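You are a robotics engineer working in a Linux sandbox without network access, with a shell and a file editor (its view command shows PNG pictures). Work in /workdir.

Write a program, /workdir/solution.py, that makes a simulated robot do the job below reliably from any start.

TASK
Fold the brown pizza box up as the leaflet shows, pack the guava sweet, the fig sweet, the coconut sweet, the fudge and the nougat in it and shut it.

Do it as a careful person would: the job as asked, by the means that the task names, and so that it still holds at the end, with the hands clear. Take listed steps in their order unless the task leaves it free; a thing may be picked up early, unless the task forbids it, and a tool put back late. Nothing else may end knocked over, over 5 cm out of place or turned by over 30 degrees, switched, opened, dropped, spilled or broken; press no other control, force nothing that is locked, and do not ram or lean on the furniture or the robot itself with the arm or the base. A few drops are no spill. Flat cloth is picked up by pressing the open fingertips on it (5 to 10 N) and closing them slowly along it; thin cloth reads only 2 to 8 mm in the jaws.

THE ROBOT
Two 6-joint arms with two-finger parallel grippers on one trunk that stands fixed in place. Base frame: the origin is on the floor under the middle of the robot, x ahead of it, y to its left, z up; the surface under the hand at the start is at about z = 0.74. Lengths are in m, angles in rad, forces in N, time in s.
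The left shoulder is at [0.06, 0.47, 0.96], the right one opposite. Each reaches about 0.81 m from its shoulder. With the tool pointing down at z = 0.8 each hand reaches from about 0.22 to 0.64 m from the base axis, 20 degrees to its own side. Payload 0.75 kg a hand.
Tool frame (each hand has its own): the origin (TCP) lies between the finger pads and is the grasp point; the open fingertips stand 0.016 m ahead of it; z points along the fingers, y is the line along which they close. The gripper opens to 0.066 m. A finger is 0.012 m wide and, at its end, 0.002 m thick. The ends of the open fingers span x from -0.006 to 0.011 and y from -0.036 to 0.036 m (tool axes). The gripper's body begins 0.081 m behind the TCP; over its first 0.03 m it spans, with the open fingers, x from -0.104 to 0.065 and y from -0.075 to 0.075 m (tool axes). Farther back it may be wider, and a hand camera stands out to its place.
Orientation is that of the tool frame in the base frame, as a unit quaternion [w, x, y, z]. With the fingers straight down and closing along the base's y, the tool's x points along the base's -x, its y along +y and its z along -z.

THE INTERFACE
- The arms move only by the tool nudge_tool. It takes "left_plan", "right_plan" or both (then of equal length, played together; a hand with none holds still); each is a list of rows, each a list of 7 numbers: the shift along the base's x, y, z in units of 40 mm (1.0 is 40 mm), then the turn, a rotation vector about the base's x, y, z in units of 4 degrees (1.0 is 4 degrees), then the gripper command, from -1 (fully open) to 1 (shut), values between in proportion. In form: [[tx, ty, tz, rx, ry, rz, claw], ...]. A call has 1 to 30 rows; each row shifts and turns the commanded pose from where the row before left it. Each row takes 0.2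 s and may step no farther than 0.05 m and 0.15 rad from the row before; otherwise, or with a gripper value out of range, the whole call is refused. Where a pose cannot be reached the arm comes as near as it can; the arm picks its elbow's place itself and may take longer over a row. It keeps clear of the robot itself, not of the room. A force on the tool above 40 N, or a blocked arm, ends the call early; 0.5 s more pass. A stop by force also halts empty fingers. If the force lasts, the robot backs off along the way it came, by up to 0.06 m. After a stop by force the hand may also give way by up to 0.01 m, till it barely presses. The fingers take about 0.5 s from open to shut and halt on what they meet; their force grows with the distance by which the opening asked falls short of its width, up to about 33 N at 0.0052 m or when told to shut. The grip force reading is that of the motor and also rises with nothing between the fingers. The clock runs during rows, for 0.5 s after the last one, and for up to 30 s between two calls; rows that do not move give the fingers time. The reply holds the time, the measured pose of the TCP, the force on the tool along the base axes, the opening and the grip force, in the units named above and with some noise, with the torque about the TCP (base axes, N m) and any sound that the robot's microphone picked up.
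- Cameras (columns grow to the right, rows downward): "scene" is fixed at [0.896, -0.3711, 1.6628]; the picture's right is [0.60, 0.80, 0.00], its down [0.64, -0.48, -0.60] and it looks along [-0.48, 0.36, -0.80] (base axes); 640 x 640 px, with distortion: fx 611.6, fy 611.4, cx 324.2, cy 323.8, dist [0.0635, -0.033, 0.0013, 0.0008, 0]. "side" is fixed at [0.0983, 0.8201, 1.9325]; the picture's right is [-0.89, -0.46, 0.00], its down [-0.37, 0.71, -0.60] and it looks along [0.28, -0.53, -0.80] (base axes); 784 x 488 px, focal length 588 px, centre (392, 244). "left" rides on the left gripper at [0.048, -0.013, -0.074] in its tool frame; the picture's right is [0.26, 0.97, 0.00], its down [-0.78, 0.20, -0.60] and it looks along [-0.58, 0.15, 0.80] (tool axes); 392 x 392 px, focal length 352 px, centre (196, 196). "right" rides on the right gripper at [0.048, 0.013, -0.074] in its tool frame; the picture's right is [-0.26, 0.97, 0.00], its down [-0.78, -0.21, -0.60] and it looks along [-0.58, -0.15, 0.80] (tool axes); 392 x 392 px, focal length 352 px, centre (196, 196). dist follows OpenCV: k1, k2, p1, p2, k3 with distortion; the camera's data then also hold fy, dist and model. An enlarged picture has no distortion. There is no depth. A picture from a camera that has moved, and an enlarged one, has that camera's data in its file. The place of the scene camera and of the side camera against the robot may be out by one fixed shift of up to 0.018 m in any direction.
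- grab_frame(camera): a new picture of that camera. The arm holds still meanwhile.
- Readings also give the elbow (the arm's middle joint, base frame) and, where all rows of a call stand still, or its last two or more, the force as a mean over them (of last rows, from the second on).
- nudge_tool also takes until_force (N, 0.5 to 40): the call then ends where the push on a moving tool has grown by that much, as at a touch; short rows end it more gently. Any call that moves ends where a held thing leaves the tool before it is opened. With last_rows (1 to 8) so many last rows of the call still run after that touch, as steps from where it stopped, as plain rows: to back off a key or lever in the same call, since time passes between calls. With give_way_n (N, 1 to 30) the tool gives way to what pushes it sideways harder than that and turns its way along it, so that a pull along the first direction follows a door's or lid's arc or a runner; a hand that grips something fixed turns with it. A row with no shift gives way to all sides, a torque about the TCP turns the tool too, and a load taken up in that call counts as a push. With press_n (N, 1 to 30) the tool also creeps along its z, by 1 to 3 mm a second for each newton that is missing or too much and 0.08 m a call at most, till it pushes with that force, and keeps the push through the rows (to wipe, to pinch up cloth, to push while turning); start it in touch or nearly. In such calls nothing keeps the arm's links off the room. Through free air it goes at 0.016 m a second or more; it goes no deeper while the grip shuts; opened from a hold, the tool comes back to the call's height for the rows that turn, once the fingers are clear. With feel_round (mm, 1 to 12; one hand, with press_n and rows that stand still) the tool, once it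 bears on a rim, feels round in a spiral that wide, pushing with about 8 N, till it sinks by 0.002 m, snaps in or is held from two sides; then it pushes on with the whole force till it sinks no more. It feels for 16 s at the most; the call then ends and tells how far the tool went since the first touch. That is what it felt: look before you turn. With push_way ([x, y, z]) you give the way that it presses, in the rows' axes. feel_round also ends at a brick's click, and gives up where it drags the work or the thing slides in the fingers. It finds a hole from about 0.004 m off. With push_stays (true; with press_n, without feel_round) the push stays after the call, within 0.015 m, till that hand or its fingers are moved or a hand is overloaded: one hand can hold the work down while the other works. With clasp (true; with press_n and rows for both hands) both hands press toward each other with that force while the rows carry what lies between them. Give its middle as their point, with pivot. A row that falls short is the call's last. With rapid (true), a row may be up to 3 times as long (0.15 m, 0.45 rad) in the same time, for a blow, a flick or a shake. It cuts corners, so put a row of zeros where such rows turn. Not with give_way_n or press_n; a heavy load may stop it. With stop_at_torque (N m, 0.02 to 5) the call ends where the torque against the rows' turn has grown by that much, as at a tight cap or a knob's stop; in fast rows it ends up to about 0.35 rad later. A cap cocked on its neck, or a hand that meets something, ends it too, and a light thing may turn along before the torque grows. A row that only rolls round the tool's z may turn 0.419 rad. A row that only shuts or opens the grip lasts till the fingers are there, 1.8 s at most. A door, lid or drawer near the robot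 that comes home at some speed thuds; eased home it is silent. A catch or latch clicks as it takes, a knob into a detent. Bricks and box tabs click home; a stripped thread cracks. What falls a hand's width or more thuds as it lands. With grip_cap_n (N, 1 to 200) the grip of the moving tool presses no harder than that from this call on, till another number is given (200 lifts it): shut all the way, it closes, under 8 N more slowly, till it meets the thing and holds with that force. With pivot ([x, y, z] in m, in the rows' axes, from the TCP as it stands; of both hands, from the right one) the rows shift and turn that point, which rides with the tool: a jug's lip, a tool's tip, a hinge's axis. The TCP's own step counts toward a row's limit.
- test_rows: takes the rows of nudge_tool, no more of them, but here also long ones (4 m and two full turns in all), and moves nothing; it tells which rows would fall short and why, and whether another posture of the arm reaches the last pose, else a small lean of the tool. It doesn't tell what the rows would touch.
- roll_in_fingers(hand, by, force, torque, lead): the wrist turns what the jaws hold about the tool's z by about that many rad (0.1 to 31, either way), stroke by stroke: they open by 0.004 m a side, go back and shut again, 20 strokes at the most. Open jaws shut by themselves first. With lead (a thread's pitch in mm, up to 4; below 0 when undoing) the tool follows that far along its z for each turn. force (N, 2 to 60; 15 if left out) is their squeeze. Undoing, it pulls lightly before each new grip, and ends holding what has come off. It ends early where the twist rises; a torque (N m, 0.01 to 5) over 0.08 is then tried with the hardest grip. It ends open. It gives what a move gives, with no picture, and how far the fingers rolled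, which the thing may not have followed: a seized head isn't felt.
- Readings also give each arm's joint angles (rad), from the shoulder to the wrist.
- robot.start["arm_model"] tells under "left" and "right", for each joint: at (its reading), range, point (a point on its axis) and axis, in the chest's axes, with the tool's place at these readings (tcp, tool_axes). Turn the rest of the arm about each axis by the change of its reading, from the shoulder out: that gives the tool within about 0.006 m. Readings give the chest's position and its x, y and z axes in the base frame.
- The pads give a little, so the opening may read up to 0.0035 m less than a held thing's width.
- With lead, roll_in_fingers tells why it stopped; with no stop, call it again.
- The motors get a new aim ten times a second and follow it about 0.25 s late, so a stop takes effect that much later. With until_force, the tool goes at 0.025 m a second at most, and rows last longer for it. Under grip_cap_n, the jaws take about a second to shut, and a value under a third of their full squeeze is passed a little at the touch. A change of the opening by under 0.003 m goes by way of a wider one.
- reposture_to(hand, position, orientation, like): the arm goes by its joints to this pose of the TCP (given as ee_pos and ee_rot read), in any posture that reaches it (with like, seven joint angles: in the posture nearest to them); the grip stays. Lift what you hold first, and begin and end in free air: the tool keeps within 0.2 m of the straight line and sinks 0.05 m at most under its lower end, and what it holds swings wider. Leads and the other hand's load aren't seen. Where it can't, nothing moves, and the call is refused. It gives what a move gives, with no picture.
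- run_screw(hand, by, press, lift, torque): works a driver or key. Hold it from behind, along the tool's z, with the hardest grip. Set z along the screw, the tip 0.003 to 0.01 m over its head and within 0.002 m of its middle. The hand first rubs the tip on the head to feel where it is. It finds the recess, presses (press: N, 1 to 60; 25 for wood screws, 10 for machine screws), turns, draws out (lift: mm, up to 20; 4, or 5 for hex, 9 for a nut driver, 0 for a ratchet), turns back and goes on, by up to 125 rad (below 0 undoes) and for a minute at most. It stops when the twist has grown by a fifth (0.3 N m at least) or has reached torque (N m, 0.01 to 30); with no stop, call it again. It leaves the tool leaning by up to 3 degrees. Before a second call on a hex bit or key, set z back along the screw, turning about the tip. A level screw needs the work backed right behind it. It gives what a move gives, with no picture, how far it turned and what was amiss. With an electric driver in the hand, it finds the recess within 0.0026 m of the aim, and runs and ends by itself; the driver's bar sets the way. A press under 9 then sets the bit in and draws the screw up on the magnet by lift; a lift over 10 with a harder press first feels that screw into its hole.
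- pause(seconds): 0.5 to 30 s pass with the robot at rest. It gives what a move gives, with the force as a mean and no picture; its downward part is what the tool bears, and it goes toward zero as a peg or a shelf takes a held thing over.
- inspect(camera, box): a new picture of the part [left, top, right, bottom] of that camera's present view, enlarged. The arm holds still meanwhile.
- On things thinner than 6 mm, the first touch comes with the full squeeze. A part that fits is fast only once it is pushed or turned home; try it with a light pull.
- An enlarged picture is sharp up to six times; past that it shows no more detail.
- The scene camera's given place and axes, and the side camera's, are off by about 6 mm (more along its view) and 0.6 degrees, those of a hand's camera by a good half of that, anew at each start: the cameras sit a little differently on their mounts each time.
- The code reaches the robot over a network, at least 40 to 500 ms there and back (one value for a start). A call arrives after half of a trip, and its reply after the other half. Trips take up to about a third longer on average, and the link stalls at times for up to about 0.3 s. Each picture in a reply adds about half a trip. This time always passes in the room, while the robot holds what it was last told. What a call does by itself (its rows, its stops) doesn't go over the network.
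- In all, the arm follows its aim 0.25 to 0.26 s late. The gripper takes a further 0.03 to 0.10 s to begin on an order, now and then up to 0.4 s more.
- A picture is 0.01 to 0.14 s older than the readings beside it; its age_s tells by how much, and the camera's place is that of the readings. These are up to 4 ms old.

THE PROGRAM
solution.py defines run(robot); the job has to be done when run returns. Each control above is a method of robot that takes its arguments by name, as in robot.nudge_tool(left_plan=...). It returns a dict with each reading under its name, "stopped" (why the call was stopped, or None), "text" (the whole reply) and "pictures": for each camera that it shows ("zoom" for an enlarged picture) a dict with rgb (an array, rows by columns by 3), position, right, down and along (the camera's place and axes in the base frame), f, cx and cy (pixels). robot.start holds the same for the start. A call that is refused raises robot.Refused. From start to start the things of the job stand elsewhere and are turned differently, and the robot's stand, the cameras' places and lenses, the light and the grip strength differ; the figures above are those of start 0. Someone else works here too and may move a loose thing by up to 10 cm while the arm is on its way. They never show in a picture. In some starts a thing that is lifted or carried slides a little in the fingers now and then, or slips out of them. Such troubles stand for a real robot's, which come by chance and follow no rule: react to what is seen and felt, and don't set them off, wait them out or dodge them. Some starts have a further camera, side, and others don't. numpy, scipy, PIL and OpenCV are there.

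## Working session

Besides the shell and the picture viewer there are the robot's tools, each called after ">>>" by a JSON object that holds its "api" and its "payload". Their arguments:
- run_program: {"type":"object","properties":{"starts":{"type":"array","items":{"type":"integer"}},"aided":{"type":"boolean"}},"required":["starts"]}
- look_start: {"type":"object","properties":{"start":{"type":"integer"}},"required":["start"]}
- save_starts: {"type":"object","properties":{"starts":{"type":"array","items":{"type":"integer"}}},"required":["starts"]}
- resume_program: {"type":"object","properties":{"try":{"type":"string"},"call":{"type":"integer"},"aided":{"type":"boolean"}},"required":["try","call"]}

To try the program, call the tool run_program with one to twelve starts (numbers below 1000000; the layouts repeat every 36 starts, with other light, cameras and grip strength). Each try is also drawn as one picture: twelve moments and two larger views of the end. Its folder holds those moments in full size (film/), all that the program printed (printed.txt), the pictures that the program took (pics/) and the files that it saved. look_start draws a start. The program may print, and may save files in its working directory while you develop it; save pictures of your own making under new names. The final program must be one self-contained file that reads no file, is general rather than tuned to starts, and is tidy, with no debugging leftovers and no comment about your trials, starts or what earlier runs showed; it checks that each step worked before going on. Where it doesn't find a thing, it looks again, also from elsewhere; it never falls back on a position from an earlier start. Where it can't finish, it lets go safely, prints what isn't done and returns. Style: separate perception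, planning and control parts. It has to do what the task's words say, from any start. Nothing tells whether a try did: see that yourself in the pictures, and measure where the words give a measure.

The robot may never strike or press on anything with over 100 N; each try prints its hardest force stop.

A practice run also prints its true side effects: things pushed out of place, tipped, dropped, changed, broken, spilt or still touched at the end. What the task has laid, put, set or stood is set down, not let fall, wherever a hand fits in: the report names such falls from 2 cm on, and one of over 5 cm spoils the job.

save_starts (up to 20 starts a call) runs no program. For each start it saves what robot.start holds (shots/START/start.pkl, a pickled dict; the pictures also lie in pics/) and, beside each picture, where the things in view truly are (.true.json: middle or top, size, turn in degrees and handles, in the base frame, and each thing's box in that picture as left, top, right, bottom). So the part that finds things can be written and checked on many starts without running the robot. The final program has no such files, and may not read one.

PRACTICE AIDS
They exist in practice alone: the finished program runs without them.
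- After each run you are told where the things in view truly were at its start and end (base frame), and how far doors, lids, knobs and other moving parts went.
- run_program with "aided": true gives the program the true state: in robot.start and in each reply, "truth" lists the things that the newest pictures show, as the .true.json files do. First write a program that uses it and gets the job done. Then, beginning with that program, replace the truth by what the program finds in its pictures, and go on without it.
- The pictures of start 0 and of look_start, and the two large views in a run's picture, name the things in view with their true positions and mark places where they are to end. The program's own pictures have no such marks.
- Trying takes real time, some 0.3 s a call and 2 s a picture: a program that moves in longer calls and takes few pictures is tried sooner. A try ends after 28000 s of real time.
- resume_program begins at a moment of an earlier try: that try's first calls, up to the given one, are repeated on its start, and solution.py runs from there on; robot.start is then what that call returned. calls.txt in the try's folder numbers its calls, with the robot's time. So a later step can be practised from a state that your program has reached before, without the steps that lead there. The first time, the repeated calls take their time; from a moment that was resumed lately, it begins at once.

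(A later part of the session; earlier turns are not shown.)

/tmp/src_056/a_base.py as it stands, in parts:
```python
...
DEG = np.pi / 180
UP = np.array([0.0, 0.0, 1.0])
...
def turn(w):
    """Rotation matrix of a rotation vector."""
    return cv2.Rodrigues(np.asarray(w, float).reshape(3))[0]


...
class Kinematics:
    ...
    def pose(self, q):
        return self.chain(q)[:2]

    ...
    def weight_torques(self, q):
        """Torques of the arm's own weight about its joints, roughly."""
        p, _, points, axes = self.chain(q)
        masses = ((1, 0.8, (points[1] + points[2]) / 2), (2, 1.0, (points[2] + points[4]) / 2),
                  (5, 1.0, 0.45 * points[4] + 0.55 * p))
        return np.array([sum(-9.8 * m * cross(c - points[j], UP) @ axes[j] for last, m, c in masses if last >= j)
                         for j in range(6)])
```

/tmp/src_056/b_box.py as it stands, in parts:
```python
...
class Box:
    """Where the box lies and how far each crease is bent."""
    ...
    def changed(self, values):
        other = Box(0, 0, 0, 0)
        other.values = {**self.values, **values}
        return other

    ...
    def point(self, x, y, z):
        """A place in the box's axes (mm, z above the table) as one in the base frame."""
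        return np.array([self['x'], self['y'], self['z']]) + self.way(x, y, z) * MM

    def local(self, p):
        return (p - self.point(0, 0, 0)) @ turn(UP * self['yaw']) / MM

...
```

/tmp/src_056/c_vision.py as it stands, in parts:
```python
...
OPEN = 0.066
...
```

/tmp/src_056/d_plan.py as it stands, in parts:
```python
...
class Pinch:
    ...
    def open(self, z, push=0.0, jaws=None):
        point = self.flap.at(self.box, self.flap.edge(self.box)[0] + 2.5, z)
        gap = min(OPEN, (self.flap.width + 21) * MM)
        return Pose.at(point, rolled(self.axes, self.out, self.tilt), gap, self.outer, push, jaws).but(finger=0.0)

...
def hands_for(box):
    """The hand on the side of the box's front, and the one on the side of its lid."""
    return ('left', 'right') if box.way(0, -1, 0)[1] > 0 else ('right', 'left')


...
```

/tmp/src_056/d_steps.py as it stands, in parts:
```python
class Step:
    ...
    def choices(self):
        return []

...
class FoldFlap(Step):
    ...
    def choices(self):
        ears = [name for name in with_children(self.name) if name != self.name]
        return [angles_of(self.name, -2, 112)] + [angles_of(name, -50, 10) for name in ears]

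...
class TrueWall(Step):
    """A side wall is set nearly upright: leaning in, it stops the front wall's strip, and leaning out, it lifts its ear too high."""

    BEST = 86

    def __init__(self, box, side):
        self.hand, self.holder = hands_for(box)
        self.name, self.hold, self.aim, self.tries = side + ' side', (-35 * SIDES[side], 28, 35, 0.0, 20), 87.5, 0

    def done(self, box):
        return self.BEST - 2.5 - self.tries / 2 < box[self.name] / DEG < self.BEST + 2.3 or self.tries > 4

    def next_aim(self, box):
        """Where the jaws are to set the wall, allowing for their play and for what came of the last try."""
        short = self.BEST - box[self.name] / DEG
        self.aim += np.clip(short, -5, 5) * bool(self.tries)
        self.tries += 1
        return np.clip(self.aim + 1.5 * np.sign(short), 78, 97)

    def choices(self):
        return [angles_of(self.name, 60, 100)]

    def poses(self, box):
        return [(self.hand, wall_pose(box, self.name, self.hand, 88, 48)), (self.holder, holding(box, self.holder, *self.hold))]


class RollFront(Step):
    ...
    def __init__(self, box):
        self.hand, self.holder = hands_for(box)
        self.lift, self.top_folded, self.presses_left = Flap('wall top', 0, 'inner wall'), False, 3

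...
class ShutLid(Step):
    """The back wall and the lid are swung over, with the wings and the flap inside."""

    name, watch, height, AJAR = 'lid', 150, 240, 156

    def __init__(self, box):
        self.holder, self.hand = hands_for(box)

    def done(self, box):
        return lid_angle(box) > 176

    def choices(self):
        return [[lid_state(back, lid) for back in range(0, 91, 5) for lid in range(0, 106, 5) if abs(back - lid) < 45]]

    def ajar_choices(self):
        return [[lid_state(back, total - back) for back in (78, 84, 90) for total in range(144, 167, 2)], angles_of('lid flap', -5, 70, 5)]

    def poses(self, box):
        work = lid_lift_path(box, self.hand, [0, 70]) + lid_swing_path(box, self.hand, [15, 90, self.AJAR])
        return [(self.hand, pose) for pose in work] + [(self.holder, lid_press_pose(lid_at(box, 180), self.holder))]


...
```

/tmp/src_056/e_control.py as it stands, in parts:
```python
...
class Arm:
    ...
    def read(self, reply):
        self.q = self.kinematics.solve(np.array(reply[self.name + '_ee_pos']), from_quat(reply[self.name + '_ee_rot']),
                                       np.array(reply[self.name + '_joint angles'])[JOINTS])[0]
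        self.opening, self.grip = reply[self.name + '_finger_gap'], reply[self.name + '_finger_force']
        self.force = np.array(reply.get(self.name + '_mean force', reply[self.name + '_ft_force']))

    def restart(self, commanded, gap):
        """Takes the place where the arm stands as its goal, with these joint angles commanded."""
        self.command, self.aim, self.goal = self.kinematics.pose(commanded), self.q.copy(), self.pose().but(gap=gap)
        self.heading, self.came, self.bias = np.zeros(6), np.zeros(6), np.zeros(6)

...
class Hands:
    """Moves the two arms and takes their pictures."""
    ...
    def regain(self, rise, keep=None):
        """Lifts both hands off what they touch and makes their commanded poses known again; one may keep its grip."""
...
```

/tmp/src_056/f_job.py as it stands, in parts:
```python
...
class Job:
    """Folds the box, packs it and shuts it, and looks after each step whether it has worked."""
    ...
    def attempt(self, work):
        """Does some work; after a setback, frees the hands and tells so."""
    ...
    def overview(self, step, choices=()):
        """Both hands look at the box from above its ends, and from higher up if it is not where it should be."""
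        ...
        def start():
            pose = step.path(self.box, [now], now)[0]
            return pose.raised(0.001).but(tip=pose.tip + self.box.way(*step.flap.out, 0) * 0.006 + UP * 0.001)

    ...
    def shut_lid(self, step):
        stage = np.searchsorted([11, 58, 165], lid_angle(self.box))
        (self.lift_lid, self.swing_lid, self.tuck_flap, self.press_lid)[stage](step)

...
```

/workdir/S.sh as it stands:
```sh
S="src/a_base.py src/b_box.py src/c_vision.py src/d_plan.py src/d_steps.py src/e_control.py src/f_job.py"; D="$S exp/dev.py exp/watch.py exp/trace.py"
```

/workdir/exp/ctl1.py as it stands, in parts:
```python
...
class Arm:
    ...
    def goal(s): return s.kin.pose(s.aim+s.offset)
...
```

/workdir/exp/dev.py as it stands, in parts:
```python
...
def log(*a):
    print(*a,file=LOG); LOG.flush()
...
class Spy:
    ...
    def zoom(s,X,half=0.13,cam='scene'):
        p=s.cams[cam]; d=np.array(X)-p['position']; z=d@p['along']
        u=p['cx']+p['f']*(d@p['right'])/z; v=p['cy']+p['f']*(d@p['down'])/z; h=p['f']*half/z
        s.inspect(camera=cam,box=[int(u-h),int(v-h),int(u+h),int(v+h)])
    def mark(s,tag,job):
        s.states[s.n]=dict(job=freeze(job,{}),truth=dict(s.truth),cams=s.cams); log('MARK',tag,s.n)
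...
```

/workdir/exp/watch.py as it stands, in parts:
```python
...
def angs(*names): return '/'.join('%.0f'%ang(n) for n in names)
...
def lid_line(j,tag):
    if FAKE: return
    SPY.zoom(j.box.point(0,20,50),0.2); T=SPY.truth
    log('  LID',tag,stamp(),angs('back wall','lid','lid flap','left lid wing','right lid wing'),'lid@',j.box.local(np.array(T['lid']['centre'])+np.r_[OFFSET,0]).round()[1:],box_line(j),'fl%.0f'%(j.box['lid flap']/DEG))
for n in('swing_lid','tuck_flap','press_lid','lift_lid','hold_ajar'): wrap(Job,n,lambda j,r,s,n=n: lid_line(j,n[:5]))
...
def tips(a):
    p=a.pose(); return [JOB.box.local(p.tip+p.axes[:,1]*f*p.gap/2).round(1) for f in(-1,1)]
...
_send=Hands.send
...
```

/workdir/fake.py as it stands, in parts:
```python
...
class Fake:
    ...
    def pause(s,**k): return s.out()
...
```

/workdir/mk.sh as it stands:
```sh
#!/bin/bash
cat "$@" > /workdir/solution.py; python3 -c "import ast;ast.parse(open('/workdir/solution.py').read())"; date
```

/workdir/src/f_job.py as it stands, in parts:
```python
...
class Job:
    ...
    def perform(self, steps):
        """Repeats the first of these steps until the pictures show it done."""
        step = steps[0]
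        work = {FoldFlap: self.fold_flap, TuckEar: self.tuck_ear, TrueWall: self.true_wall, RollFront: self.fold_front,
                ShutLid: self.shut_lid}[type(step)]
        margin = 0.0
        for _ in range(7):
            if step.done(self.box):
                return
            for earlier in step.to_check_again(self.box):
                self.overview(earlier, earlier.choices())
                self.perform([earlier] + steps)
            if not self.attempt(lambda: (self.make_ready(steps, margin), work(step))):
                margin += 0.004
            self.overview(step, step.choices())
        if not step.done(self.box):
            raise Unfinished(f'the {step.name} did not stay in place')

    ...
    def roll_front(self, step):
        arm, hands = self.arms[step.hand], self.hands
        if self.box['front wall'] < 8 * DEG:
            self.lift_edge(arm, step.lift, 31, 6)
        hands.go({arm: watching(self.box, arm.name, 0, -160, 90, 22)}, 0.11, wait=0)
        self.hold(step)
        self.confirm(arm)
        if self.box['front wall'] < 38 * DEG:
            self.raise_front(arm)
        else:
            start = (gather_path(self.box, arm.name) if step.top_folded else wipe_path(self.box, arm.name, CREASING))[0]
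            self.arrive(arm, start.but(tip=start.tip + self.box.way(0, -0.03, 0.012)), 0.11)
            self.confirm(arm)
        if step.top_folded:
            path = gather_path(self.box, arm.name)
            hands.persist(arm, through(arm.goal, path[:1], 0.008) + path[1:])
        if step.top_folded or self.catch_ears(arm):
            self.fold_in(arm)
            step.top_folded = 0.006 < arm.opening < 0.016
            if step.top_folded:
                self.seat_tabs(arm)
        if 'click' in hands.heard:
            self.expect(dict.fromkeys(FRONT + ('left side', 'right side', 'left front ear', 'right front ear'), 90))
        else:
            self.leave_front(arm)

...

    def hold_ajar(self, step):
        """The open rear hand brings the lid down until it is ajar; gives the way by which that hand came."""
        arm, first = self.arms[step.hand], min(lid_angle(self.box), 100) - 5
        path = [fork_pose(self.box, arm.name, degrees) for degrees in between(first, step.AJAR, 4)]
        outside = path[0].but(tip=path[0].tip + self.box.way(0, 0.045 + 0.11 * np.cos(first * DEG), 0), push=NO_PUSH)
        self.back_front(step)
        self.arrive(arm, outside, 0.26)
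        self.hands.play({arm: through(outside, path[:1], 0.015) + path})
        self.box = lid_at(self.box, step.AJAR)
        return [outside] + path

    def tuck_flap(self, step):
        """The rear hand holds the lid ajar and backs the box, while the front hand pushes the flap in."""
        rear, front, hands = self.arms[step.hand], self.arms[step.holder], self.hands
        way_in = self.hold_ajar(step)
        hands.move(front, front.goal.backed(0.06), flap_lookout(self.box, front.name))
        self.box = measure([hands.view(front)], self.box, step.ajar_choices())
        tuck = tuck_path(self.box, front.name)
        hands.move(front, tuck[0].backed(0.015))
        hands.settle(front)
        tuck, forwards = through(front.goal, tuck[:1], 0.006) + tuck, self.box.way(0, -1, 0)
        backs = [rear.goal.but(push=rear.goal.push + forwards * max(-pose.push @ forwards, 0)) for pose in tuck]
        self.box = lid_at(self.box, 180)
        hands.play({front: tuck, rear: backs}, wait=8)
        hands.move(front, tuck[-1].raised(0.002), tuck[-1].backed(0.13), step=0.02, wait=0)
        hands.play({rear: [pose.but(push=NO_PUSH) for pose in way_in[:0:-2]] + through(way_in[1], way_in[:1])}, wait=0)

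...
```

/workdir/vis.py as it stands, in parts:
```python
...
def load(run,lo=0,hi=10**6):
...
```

View /workdir/v/a.png

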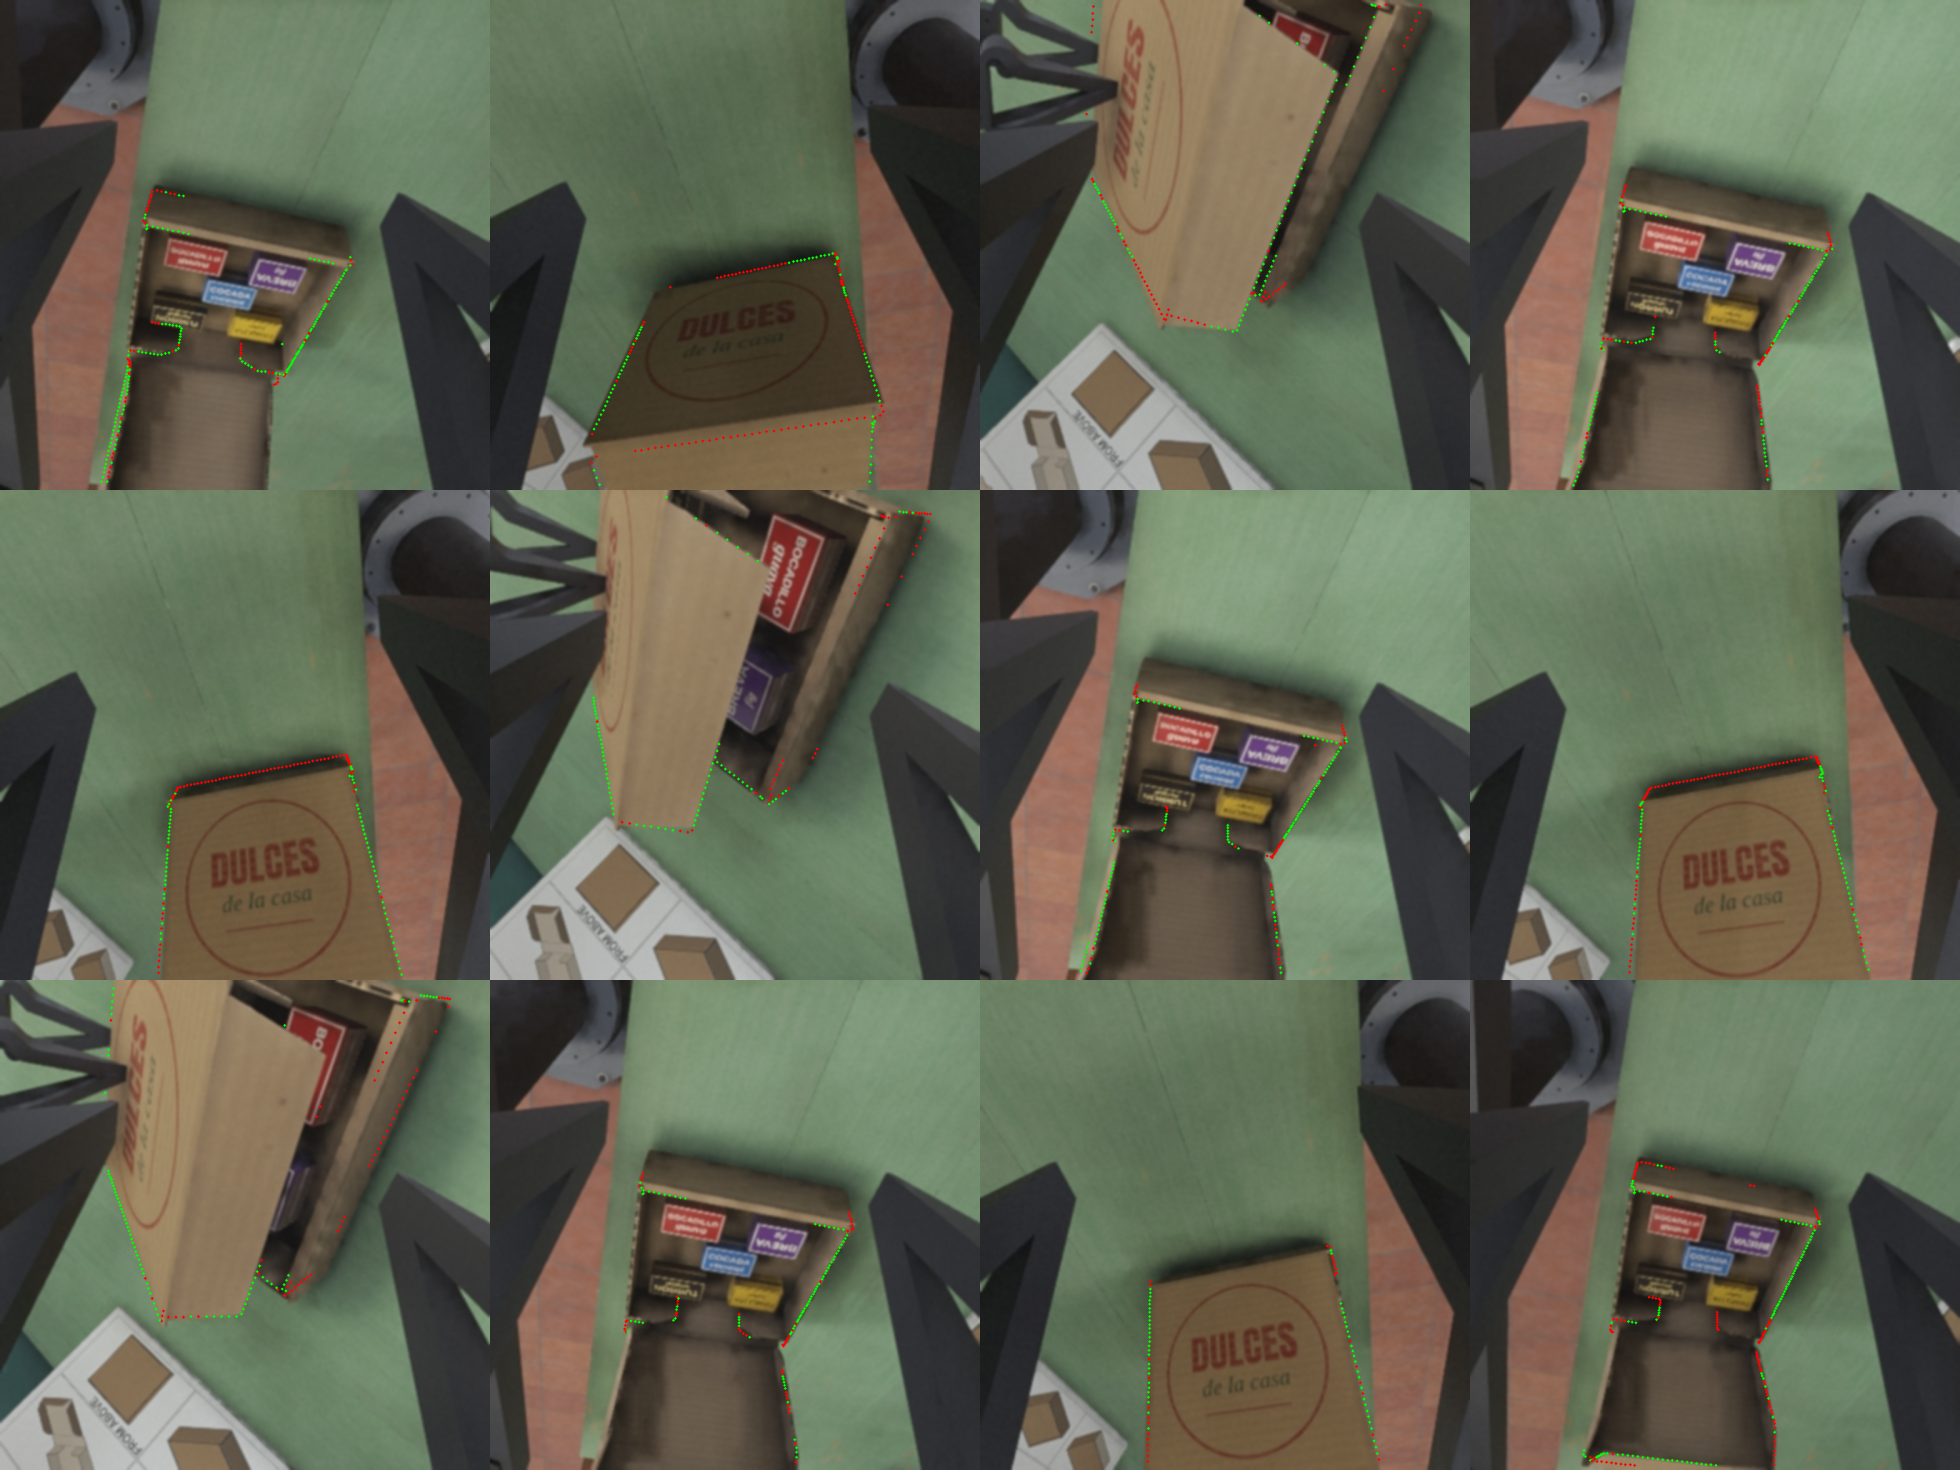

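```bash
cd /workdir; cat > exp/e30.py <<'EOF'
def rebuild(robot,k,path):
    global JOB
    st=pickle.load(open(path,'rb')); start=pickle.load(open('/workdir/shots/%d/start.pkl'%k,'rb'))
    robot.cams={n:{a:b for a,b in v.items() if a!='rgb'} for n,v in start['pictures'].items()}
    robot.start=start; JOB=j=Job(robot); r=robot.pause(seconds=0.5)
    j.box=Box(0,0,0,0).changed(st['box'])
    for h,a in j.arms.items():
        a.calibration.values=st['cal'][h]; a.read(r); a.restart(a.q-a.SAG*a.kinematics.weight_torques(a.q),OPEN)
    j.hands.regain(0.002); j.folded=True
    return j
ALL=('back wall','lid','lid flap','left lid wing','right lid wing','left side','right side','left back ear','right back ear','front wall','wall top','inner wall')
def state(tag):
    T=SPY.truth['box']; b=JOB.box; d=b.local(np.array(T['centre']))[:2].round(1); R=turn(UP*b['yaw']); f,r=(JOB.arms[h] for h in hands_for(b))
    log('   ',SPY.n,tag,angs(*ALL),'d',d,'%.1f'%((T['yaw']-b['yaw']/DEG+180)%360-180),T.get('tilt') or '','front',*[t[1:] for t in tips(f)],'off',((f.pose().tip-f.goal.tip)@R*1000).round(1),'F',(f.force@R).round(),'rear',*[t[1:] for t in tips(r)],(r.force@R).round())
CH=4
def send(s,plans,**k):
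    import traceback
    names=[f.name for f in traceback.extract_stack()]
    if 'tuck_flap' in names and len(plans)==2 and 'hold_ajar' not in names and CH:
        count=max(len(r) for r in plans.values()); cuts=list(range(0,count,CH))+[count]
        for i,e in zip(cuts,cuts[1:]):
            try: _send(s,{a:r[i:e] or [[0.0]*6+r[-1][6:]] for a,r in plans.items()},**k)
            finally: state(e)
            if e in ZOOMS: SPY.zoom(JOB.box.point(0,-40,50),0.13); SPY.zoom(JOB.box.point(0,-40,50),0.13,'side')
    else:
        try: _send(s,plans,**k)
        finally:
            if 'shut_lid' in names and not set(names)&{'settle','go'}: state(names[names.index('shut_lid')+2][:6])
ZOOMS=(16,24,28,32,40,48)
Hands.send=send
@guarded
def main(robot):
    j=rebuild(robot,149,'/tmp/st149.pkl'); step=ShutLid(j.box)
    SPY.zoom(j.box.point(0,20,50),0.25); log(SPY.truth['box']); state('start')
    j.overview(step,step.choices()); SPY.mark('up',j)
    j.attempt(lambda: j.shut_lid(step)); j.overview(step,step.choices()); state('end')
EOF
. ./S.sh; ./mk.sh $D exp/e30.py; cp /tmp/st149.pkl /workdir/exp/st149.pkl; sed -i 's#/tmp/st149.pkl#/workdir/exp/st149.pkl#' exp/e30.py; ./mk.sh $D exp/e30.py; python3 -c "
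import json
d=json.load(open('/workdir/shots/149/pics/000_scene.true.json')); print(str(d)[:1500])"
```

```text
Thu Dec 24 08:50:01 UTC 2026
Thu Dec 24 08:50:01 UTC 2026
{'time_s': 0.0, 'things': [{'name': 'brown pizza box', 'centre': [0.42, 0.145, 0.741], 'size': [0.183, 0.193, 0.003], 'yaw': 171.0, 'tilt': 0, 'foot_top_z': [0.74, 0.743], 'box': [309, 250, 443, 366]}, {'name': 'guava sweet', 'centre': [0.487, 0.506, 0.753], 'size': [0.058, 0.038, 0.026], 'yaw': 39.0, 'tilt': 0, 'foot_top_z': [0.74, 0.766], 'box': [472, 186, 505, 209]}, {'name': 'brown pizza box inside', 'top': [0.42, 0.143, 0.743], 'size': [0.156, 0.156], 'yaw': 171.0}, {'name': 'fig sweet', 'centre': [0.573, 0.326, 0.754], 'size': [0.05, 0.04, 0.028], 'yaw': 175.0, 'tilt': 0, 'foot_top_z': [0.74, 0.768], 'box': [472, 256, 506, 288]}, {'name': 'coconut sweet', 'centre': [0.626, 0.254, 0.751], 'size': [0.054, 0.036, 0.022], 'yaw': -77.0, 'tilt': 0, 'foot_top_z': [0.74, 0.762], 'box': [484, 296, 511, 328]}, {'name': 'fudge', 'centre': [0.572, -0.115, 0.752], 'size': [0.056, 0.036, 0.024], 'yaw': -159.0, 'tilt': 0, 'foot_top_z': [0.74, 0.764], 'box': [357, 438, 394, 469]}, {'name': 'nougat', 'centre': [0.431, -0.278, 0.752], 'size': [0.06, 0.032, 0.024], 'yaw': -150.0, 'tilt': 0, 'foot_top_z': [0.74, 0.764], 'box': [231, 477, 270, 502]}, {'name': 'brown pizza box inner wall', 'centre': [0.447, 0.318, 0.741], 'handles': [[0.449, 0.334, 0.741]], 'moves': 'turns', 'axis': [0.99, -0.15, 0.0], 'pivot': [0.443, 0.295, 0.741], 'now': 0.0, 'shut_open': [90.0, 0.0], 'box': [389, 222, 470, 281]}, {'name': 'brown pizza box lid', 'centre': [0.385, -0.089, 0.741], 'moves': 'turns', 'axis': 
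```

>>> {"api": "resume_program", "payload": {"try": "056_start149", "call": 493, "aided": true}}

```text
start 149: the program ran to its end; ended at 1119 s after 53 calls; force stops 0; side effects: none; picture: runs/058_start149/film.png
truly, at the start (base frame, m): brown pizza box middle [0.42, 0.145, 0.741], turned 171.0 degrees; guava sweet middle [0.487, 0.506, 0.753], turned 39.0 degrees; brown pizza box inside top [0.42, 0.143, 0.743], turned 171.0 degrees; fig sweet middle [0.573, 0.326, 0.754], turned 175.0 degrees; coconut sweet middle [0.626, 0.254, 0.751], turned -77.0 degrees; fudge middle [0.572, -0.115, 0.752], turned -159.0 degrees; nougat middle [0.431, -0.278, 0.752], turned -150.0 degrees; brown pizza box inner wall middle [0.447, 0.318, 0.741], turned to 0.0 degrees (shut 90.0, open 0.0); brown pizza box lid middle [0.385, -0.089, 0.741], turned to 0.0 degrees (shut 90.0, open 0.0); brown pizza box wall top middle [0.443, 0.292, 0.741], turned to -0.0 degrees (shut 90.0, open 0.0); brown pizza box right lid wing middle [0.28, -0.076, 0.741], turned to 0.0 degrees (shut 90.0, open 0.0); brown pizza box front wall middle [0.438, 0.265, 0.741], turned to -0.0 degrees (shut 90.0, open 0.0); brown pizza box back wall middle [0.402, 0.026, 0.741], turned to -0.0 degrees (shut 90.0, open 0.0); brown pizza box right back ear middle [0.288, 0.043, 0.741], turned to 0.0 degrees (shut 90.0, open 0.0); brown pizza box left front ear middle [0.553, 0.249, 0.741], turned to -0.0 degrees (shut 90.0, open 0.0); brown pizza box lid flap middle [0.369, -0.198, 0.741], turned to 0.0 degrees (shut 90.0, open 0.0)
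truly, at the end (base frame, m): brown pizza box middle [0.373, 0.015, 0.741], turned -178.0 degrees; guava sweet middle [0.33, 0.057, 0.756], turned 1.0 degrees; brown pizza box inside top [0.373, 0.014, 0.743], turned -178.0 degrees; fig sweet middle [0.413, 0.059, 0.757], turned -178.0 degrees; coconut sweet middle [0.377, 0.011, 0.754], turned 2.0 degrees; fudge middle [0.419, -0.037, 0.755], turned -178.0 degrees; nougat middle [0.332, -0.042, 0.755], turned -178.0 degrees; brown pizza box wall top middle [0.37, 0.109, 0.79], turned to 87.6 degrees (shut 90.0, open 0.0); brown pizza box right front ear middle [0.308, 0.107, 0.765], turned to 89.6 degrees (shut 90.0, open 0.0); brown pizza box front wall middle [0.37, 0.112, 0.766], turned to 89.4 degrees (shut 90.0, open 0.0); brown pizza box inner wall middle [0.371, 0.105, 0.766], turned to 91.5 degrees (shut 90.0, open 0.0); brown pizza box lid flap middle [0.371, 0.101, 0.763], turned to 85.2 degrees (shut 90.0, open 0.0); brown pizza box left front ear middle [0.433, 0.111, 0.765], turned to 89.6 degrees (shut 90.0, open 0.0); brown pizza box lid middle [0.374, 0.008, 0.786], turned to 94.5 degrees (shut 90.0, open 0.0); brown pizza box right side middle [0.282, 0.013, 0.766], turned to 90.1 degrees (shut 90.0, open 0.0); brown pizza box right lid wing middle [0.29, 0.008, 0.768], turned to 101.4 degrees (shut 90.0, open 0.0)
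truly, parts that move: brown pizza box inner wall turns from 90 (shut) to 0 (open) degrees: 0 at the start, 0 to 109.9 on the way, 91.5 at the end; brown pizza box lid turns from 90 (shut) to 0 (open) degrees: 0 at the start, -1.4 to 94.6 on the way, 94.5 at the end; brown pizza box wall top turns from 90 (shut) to 0 (open) degrees: -0 at the start, -0 to 97.3 on the way, 87.6 at the end; brown pizza box right lid wing turns from 90 (shut) to 0 (open) degrees: 0 at the start, 0 to 172 on the way, 101.4 at the end; brown pizza box front wall turns from 90 (shut) to 0 (open) degrees: -0 at the start, -0.3 to 90.9 on the way, 89.4 at the end; brown pizza box back wall turns from 90 (shut) to 0 (open) degrees: -0 at the start, -0.4 to 90.5 on the way, 87.6 at the end; brown pizza box right back ear turns from 90 (shut) to 0 (open) degrees: 0 at the start, -33.7 to 160.5 on the way, 89.4 at the end; brown pizza box left front ear turns from 90 (shut) to 0 (open) degrees: -0 at the start, -40.6 to 165 on the way, 89.6 at the end
```

```bash
cd /workdir; cat runs/058_start149/log.txt | cut -c1-260; ls runs/058_start149/pics/*.png | wc -l;  ls runs/058_start149/pics/*.png | tr '\n' ' ' | sed 's#runs/058_start149/pics/##g'
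```

```text
{'name': 'brown pizza box', 'centre': [0.374, 0.02, 0.741], 'size': [0.183, 0.193, 0.003], 'yaw': -178.0, 'tilt': 0, 'foot_top_z': [0.74, 0.743]}
    5 start 0/29/57/101/102/0/0/0/0/89/88/91 d [-0.2 -8.2] 0.5  front [-287.7  246.8] [-287.  247.] off [ 0.6 -0.2 -0. ] F [ 1. -1. -1.] rear [366.4 245.8] [365.6 245.8] [ 1.  1. -1.]
  LID seen #9 t1041 0/29/57/101/102 lid@ [152. 122.] at 374,11,-179 err -0,-9,-1 fl58
 ov #9 t1041 at 374,11,-179 err -0,-9,-1 sh0.48 BW 56(0) lid 16(29) LF 58(57)
MARK up 9
    11 tuck_f 0/29/57/101/102/90/90/87/0/89/88/92 d [-0.2 -5.3] 0.7  front [-100.5   31.5] [-100.5   31.5] off [-2.1 -1.4  0.5] F [ 0. -0. -1.] rear [369.3 242.9] [369.5 242.9] [-2. -1.  0.]
    16 tuck_f 90/66/57/101/102/90/90/90/0/89/88/92 d [-0.2 -4.3] 0.7  front [-100.1   32.1] [-100.1   32.1] off [-1.9 -0.9  1.1] F [ 0. -1.  1.] rear [100.   38.5] [43.9 72.4] [-1.  0.  0.]
  LID hold_ #17 t1071 90/65/57/101/102 lid@ [ 8. 88.] at 374,11,-179 err -0,-4,-1 fl58
    18 tuck_f 90/65/57/101/102/90/90/90/90/89/88/92 d [-0.2 -4.3] 0.7  front [-103.6  197.7] [-154.   155.9] off [ 0.6 -1.8 -2.2] F [-0. -0. -1.] rear [100.   38.6] [43.9 72.5] [-2. -0.  0.]
   tuck 18 90/65/57 y-4 [-129.  177.]
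   ajar at 372,6,-179 err -2,-9,-1 BW 91(90) lid 68(65) LF 40(57) sh0.47
    20 tuck_f 90/65/57/101/102/90/90/90/90/89/88/92 d [-1.9 -8.9] 0.8  front [-85.9 150.1] [-112.3  128.2] off [-1.1 -1.9 -1.1] F [-0. -0. -1.] rear [95.3 38.6] [39.3 72.5] [-1. -1. -0.]
   tuck 20 90/65/57 y-9 [-99. 139.]
    22 4 90/65/57/101/102/90/90/90/90/89/88/92 d [-1.9 -8.9] 0.8  front [-74.3 140.3] [-100.6  118.3] off [ 0.4 -1.9 88.9] F [ 5. -5.  1.] rear [95.3 38.7] [39.2 72.6] [-1. -0.  1.]
    23 8 90/67/63/101/102/90/90/90/90/89/88/92 d [-1.9 -8.9] 0.8  front [-72.6 126.7] [-99.  104.6] off [ 0.1 -0.3 75.3] F [ 2. -3.  3.] rear [95.3 38.7] [39.2 72.6] [-1. -0. -1.]
    24 12 85/74/76/101/102/90/90/89/89/89/88/92 d [-1.9 -8.9] 0.8  front [-65.4 115.9] [-91.9  93.9] off [ 0.1  6.9 64.5] F [ 4. -7.  3.] rear [94.3 38.6] [38.2 72.5] [-0.  1. -0.]
    25 16 85/74/94/101/102/90/90/89/89/89/88/92 d [-1.9 -8.9] 0.8  front [-58.1 109.8] [-84.6  87.4] off [ 0.2 14.2 58.2] F [ 5. -8.  3.] rear [94.1 38.3] [37.7 71.9] [ 1.  3. -0.]
    28 20 86/72/116/101/102/90/90/89/89/89/88/92 d [-1.9 -8.9] 0.8  front [-48.4 108.4] [-74.5  86.1] off [ 0.5 24.1 56.8] F [ 3. -8.  3.] rear [93. 39.] [36.5 73.1] [ 2.  5. -2.]
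    29 24 86/75/121/101/102/90/90/89/89/89/88/92 d [-0.9 -8.9] 0.8  front [-47.4  99.6] [-73.4  77.1] off [ 1.5 25.1 47.9] F [-0. -3.  4.] rear [92.5 39.2] [36.  73.3] [-0.  4. -2.]
    32 28 86/78/124/101/102/90/90/89/89/89/88/92 d [-0.9 -8.9] 0.8  front [-47.6  90.4] [-73.7  68. ] off [ 1.4 24.9 38.8] F [-2. -2.  4.] rear [91.9 39.2] [35.4 73.3] [-0.  5. -3.]
    35 32 88/81/113/101/102/90/90/90/90/89/88/92 d [-0.9 -8.9] 0.8  front [-51.9  78.1] [-83.1  56.2] off [ 1.6 18.1 26.8] F [ 1. -2.  0.] rear [91.3 39.3] [35.  73.3] [-0.  0. -1.]
    38 36 88/83/92/101/102/90/90/90/90/89/88/92 d [-0.9 -8.9] 0.8  front [-53.7  73.9] [-111.8   52.7] off [ 0.9  2.8 22.9] F [ 5. -4.  2.] rear [92.1 39. ] [36. 73.] [-3. -3.  0.]
    39 40 88/91/89/101/102/90/90/90/90/89/88/92 d [-0.9 -8.9] 0.8  front [-58.2  55.4] [-116.6   34.9] off [ 3.7 -1.8  4.8] F [-3.  2.  4.] rear [92.5 38.8] [36.4 72.7] [-2. -3. -0.]
    42 44 88/95/85/101/102/90/90/89/90/89/88/92 d [-0.9 -8.9] 0.8  front [-59.9  45.3] [-118.2   24.8] off [ 4.9 -3.5 -5.3] F [ 3. -3. 12.] rear [93.1 38.7] [37.  72.6] [-2. -2. -0.]
    43 48 88/95/85/101/102/90/90/89/90/89/88/92 d [-0.9 -8.9] 0.8  front [-59.8  45.4] [-118.3   24.8] off [ 4.9 -3.5 -5.3] F [ 3. -4. 14.] rear [93.4 38.6] [37.3 72.5] [-2. -2. -1.]
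    46 52 88/94/85/101/102/90/90/89/90/89/88/92 d [-0.9 -8.9] 0.8  front [-59.8  45.4] [-118.3   24.8] off [ 5.1 -3.5 -5.3] F [ 4. -4.  5.] rear [93.6 38.5] [37.5 72.5] [-1. -1.  1.]
   tuck 46 88/94/85 y-9 [-89.  35.] [66. 55.]
    47 tuck_f 88/94/85/101/101/90/90/89/89/89/88/92 d [-0.9 -8.9] 0.8  front [-99.5 170.6] [-157.6  149.5] off [ 1.1  1.5 -2.5] F [ 1. -0. -3.] rear [94.  38.5] [37.8 72.2] [-1. -1. -0.]
   tuck 47 88/94/85 y-9 [-129.  160.]
    48 tuck_f 88/94/85/101/101/90/90/89/89/89/88/92 d [-0.9 -8.9] 0.8  front [-99.8 172.4] [-157.8  151.1] off [ 0.1  1.3 -0.8] F [-0.  1. -3.] rear [282.6  35.2] [242.1  86.8] [-6. -1. -4.]
   tuck 48 88/94/85 y-9 [262.  61.]
  LID tuck_ #49 t1107 88/94/85/101/101 lid@ [-2. 47.] at 372,6,-179 err -1,-9,-1 fl90
  LID seen #53 t1113 88/94/85/101/101 lid@ [-2. 47.] at 370,6,-178 err -3,-9,-0 fl90
 ov #53 t1113 at 370,6,-178 err -3,-9,-0 sh0.49 BW 91(88) lid 86(94) LF 90(85)
    53 end 88/94/85/101/101/90/90/89/89/89/88/92 d [-3.4 -8.9] 0.3  front [-281.2  244.2] [-280.6  244.1] off [0.4 0.2 0.1] F [-1.  0.  0.] rear [371.  243.6] [370.7 243.7] [-0. -0.  1.]
23
546_right.png 551_zoom.png 553_left.png 554_right.png 555_zoom.png 564_zoom.png 566_left.png 573_zoom.png 574_zoom.png 577_zoom.png 578_zoom.png 580_zoom.png 581_zoom.png 583_zoom.png 584_zoom.png 587_zoom.png 588_zoom.png 591_zoom.png 592_zoom.png 596_zoom.png 599_left.png 600_right.png 601_zoom.png 
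```

```bash
cd /workdir; grep -H -E "LID hold_|   ajar|LID tuck_" runs/04*/log.txt runs/05*/log.txt | sed 's#runs/##; s#/log.txt:##' | cut -c1-150 | tail -120
```

```text
040_start39  LID hold_ #530 t1161 90/63/58/101/97 lid@ [12. 90.] at 345,37,185 err 1,-2,0 fl58
040_start39   ajar at 345,33,185 err 2,-5,0 BW 90(90) lid 66(63) LF 45(58) sh0.38
040_start39  LID tuck_ #540 t1189 88/94/86/101/97 lid@ [-7. 46.] at 345,33,185 err 3,-13,1 fl90
040_start57  LID hold_ #501 t1062 90/62/59/101/101 lid@ [14. 93.] at 365,29,180 err 1,-1,-1 fl58
040_start57   ajar at 365,30,181 err 1,0,-0 BW 90(90) lid 62(62) LF 58(59) sh0.62
040_start57  LID tuck_ #509 t1086 88/94/85/101/101 lid@ [ 6. 47.] at 365,30,181 err 1,-1,-0 fl90
045_start43  LID hold_ #496 t1042 90/64/58/101/97 lid@ [13. 91.] at 357,22,181 err 2,-1,1 fl58
045_start43   ajar at 356,23,181 err 1,-0,1 BW 91(90) lid 63(64) LF 58(58) sh0.75
045_start43  LID tuck_ #504 t1067 88/94/85/101/97 lid@ [ 6. 47.] at 356,23,181 err 1,-1,1 fl90
045_start52  LID hold_ #455 t996 90/64/58/101/100 lid@ [13. 90.] at 358,21,181 err 0,-0,-1 fl58
045_start52   ajar at 356,21,181 err -0,-1,-1 BW 90(90) lid 64(64) LF 55(58) sh0.61
045_start52  LID tuck_ #463 t1020 88/94/85/101/100 lid@ [ 5. 47.] at 356,21,181 err -0,-2,-1 fl90
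045_start62  LID hold_ #449 t1034 90/65/58/101/92 lid@ [11. 87.] at 374,13,180 err 0,-1,0 fl58
045_start62   ajar at 372,14,181 err -1,-1,1 BW 92(90) lid 64(65) LF 55(58) sh0.80
045_start62  LID tuck_ #459 t1063 88/94/85/101/92 lid@ [ 6. 46.] at 372,14,181 err -1,-1,1 fl90
054_start133  LID hold_ #529 t1067 90/64/58/101/96 lid@ [13. 89.] at 360,22,181 err 1,-0,-0 fl58
054_start133   ajar at 358,24,182 err -1,2,1 BW 91(90) lid 64(64) LF 60(58) sh0.59
054_start133  LID tuck_ #538 t1092 88/94/85/101/96 lid@ [ 8. 46.] at 358,24,182 err -1,1,1 fl90
054_start140  LID hold_ #511 t1176 90/60/56/101/97 lid@ [14. 94.] at 363,27,181 err 1,-3,-2 fl58
054_start140   ajar at 361,29,182 err -1,-1,-1 BW 91(90) lid 60(60) LF 55(56) sh0.60
054_start140  LID tuck_ #521 t1205 88/94/85/101/97 lid@ [ 7. 45.] at 361,29,182 err -0,0,-1 fl90
054_start142  LID hold_ #634 t1399 90/68/57/101/99 lid@ [12. 84.] at 354,26,182 err -1,1,-0 fl58
054_start142   ajar at 353,28,182 err -2,2,-0 BW 91(90) lid 68(68) LF 55(57) sh0.67
054_start142  LID tuck_ #643 t1427 89/93/87/101/99 lid@ [ 5. 47.] at 353,28,182 err -1,-1,1 fl90
055_start119  LID hold_ #709 t1393 90/59/58/101/100 lid@ [16. 95.] at 355,41,182 err 2,-2,-1 fl58
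055_start119   ajar at 354,41,182 err 1,-2,-1 BW 90(90) lid 60(59) LF 55(58) sh0.43
055_start119  LID tuck_ #718 t1418 88/94/86/101/100 lid@ [ 4. 45.] at 354,41,182 err 2,-3,-1 fl90
058_start149  LID hold_ #17 t1071 90/65/57/101/102 lid@ [ 8. 88.] at 374,11,-179 err -0,-4,-1 fl58
058_start149   ajar at 372,6,-179 err -2,-9,-1 BW 91(90) lid 68(65) LF 40(57) sh0.47
058_start149  LID tuck_ #49 t1107 88/94/85/101/101 lid@ [-2. 47.] at 372,6,-179 err -1,-9,-1 fl90
```

```bash
cd /workdir; P=runs/058_start149/pics; python3 tile.py v/a.png 4 480 $P/573_zoom.png $P/577_zoom.png $P/580_zoom.png $P/583_zoom.png $P/574_zoom.png $P/578_zoom.png $P/581_zoom.png $P/584_zoom.png; sed -n 60,160p src/c_vision.py
```

```text
        mask = np.zeros(self.hidden.shape, np.uint8)
        for corners in bodies:
            cv2.fillConvexPoly(mask, np.round(self.outline(corners)).astype(np.int32), 1)
        return cv2.dilate(mask, np.ones((2 * margin + 1,) * 2)) > 0


def normals_in(picture, points, along, outward):
    """The pixels of points on edges, and the edges' outward normals in the picture."""
    uv = picture.pixels(points)
    tangent = picture.pixels(points + along * MM) - uv
    normal = tangent[:, ::-1] * [1, -1] / (np.linalg.norm(tangent, axis=1)[:, None] + 1e-9)
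    return uv, normal * np.sign(((picture.pixels(points + outward * MM) - uv) * normal).sum(1))[:, None]


def falls_across(picture, image, uv, normal, reach):
    """By how much the image falls along each normal, pixel by pixel from -reach to reach."""
    steps = np.arange(-reach - 1.0, reach + 2)
    profile = picture.at(image, uv[:, None] + normal[:, None] * steps[:, None])
    return profile[:, :-2] - profile[:, 2:]


def strongest(falls):
    """Offset and strength of the best edge in each row, near ones preferred."""
    reach = falls.shape[1] // 2
    offsets, rows = np.arange(-reach, reach + 1), np.arange(len(falls))
    best = np.clip((falls * (1 - 0.5 * (offsets / reach) ** 2)).argmax(1), 1, 2 * reach - 1)
    before, peak, after = falls[rows, best - 1], falls[rows, best], falls[rows, best + 1]
    fine = np.clip(0.5 * (before - after) / np.minimum(before - 2 * peak + after, -1e-6), -0.5, 0.5)
    return offsets[best] + fine, np.where((peak >= before) & (peak >= after), peak, 0)


class Edges:
    """The cut edges and the outer folds of a box that a picture should show, and where it does show them."""

    def __init__(self, picture, box, reach, panels=None):
        self.picture = picture
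        R = box.frames()[0]
        cut, faces = SHEET.neighbour == SHEET.owner, R[:, :, 2]
        keep = cut | ((faces[SHEET.owner] * faces[SHEET.neighbour]).sum(1) < 0.8)
        if panels is not None:
            keep &= np.isin(SHEET.owner, [NAMES.index(name) for name in panels])
        owner, points, cut = SHEET.owner[keep], SHEET.points[keep].copy(), cut[keep]
        face, outward = faces[owner], np.einsum('nij,nj->ni', R[owner], SHEET.outward[keep])
        to_eye = picture.position - box.place(owner, points)
        distance = np.linalg.norm(to_eye, axis=1)
        facing = (face * to_eye).sum(1) / distance
        points[:, 2] = np.sign(facing) * CARD / 2
        places = box.place(owner, points)
        uv, normal = normals_in(picture, places, np.cross(face, outward), outward)
        hits = box.hits(picture.position, places + outward * MM)
        hits[owner, np.arange(len(owner))] = np.inf
        nearest = hits.min(0)
        seen = (np.where(cut, nearest > 1 - 0.001 / distance, np.isinf(nearest) & (facing < 0)) & (np.abs(facing) > 0.12)
                & picture.inside(uv, 3) & (picture.at(picture.hidden, uv)[0] < 0.5))
        either = (np.isfinite(nearest) & ((outward * to_eye).sum(1) < 0.1 * distance))[seen]
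        self.owner, self.points, self.normal, uv = owner[seen], points[seen], normal[seen], uv[seen]
        self.spacing = np.minimum(picture.f * 0.004 / distance[seen] / 6, 1)
        self.offset = self.strength = np.zeros(0)
        if seen.any():
            falls = falls_across(picture, picture.card_light, uv, self.normal, reach)
            self.offset, self.strength = strongest(np.where(either[:, None], 1.5 * np.abs(falls), falls))
        self.uv = uv + self.normal * self.offset[:, None]
        self.found = self.strength > 0.08
        if seen.any():
            self.found &= (picture.at(picture.hidden, self.uv)[0] < 0.5) & picture.inside(self.uv)
            self.found &= picture.at(picture.card, self.uv - 3 * self.normal)[0] > 0.4

    def misses(self, box):
        """How far, in pixels, the box's edges lie from those found."""
        misses = ((self.picture.pixels(box.place(self.owner, self.points)) - self.uv) * self.normal).sum(1)
        return misses[self.found]


class Fingers:
    """The outlines of a hand's own fingers in its picture; they tell how the camera sits on the hand."""

    def __init__(self, view, reach):
        lines = []
        for s in (-1, 1):
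            y = s * (view.opening / MM / 2 + 0.6)
            for a, b, out, part in (((7.9, y, 16.2), (-1.7, y, 16.2), (0, 0, 1), np.linspace(0.2, 0.8, 5)),
                                    ((-1.7, y, 16.2), (-9.1, y, -18.8), (-1, 0, 0), np.linspace(0.05, 1, 8)),
                                    ((7.9, y + s * 0.9, 16.2), (12.5, y + s * 8.1, -3.8), (1, 0, 0.3), np.linspace(0.1, 1, 7))):
                a, b = np.array(a) * MM, np.array(b) * MM
                lines += [[a + (b - a) * u, unit(b - a), out] for u in part]
        self.view = view
        self.points, along, outward = np.array(lines).transpose(1, 0, 2)
        p, R = view.tool
        uv, self.normal = normals_in(view, p + self.points @ R.T, along @ R.T, outward @ R.T)
        light, colour = view.rgb.max(2), view.rgb.max(2) - view.rgb.min(2)
        dark = -np.clip(np.maximum(light - 54, 0) / 50 + np.maximum(colour / 20 - 0.25, 0), 0, 1.2)
        offset, strength = strongest(falls_across(view, dark, uv, self.normal, reach))
        self.uv, self.found = uv + self.normal * offset[:, None], (strength > 0.25) & view.inside(uv)

    def misses(self):
        p, R = self.view.tool
        return ((self.view.pixels(p + self.points @ R.T) - self.uv) * self.normal).sum(1)[self.found]


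class Calibration:
    """How an arm and its camera truly sit: joint zeros, give under the arm's weight, the camera's mount."""
```

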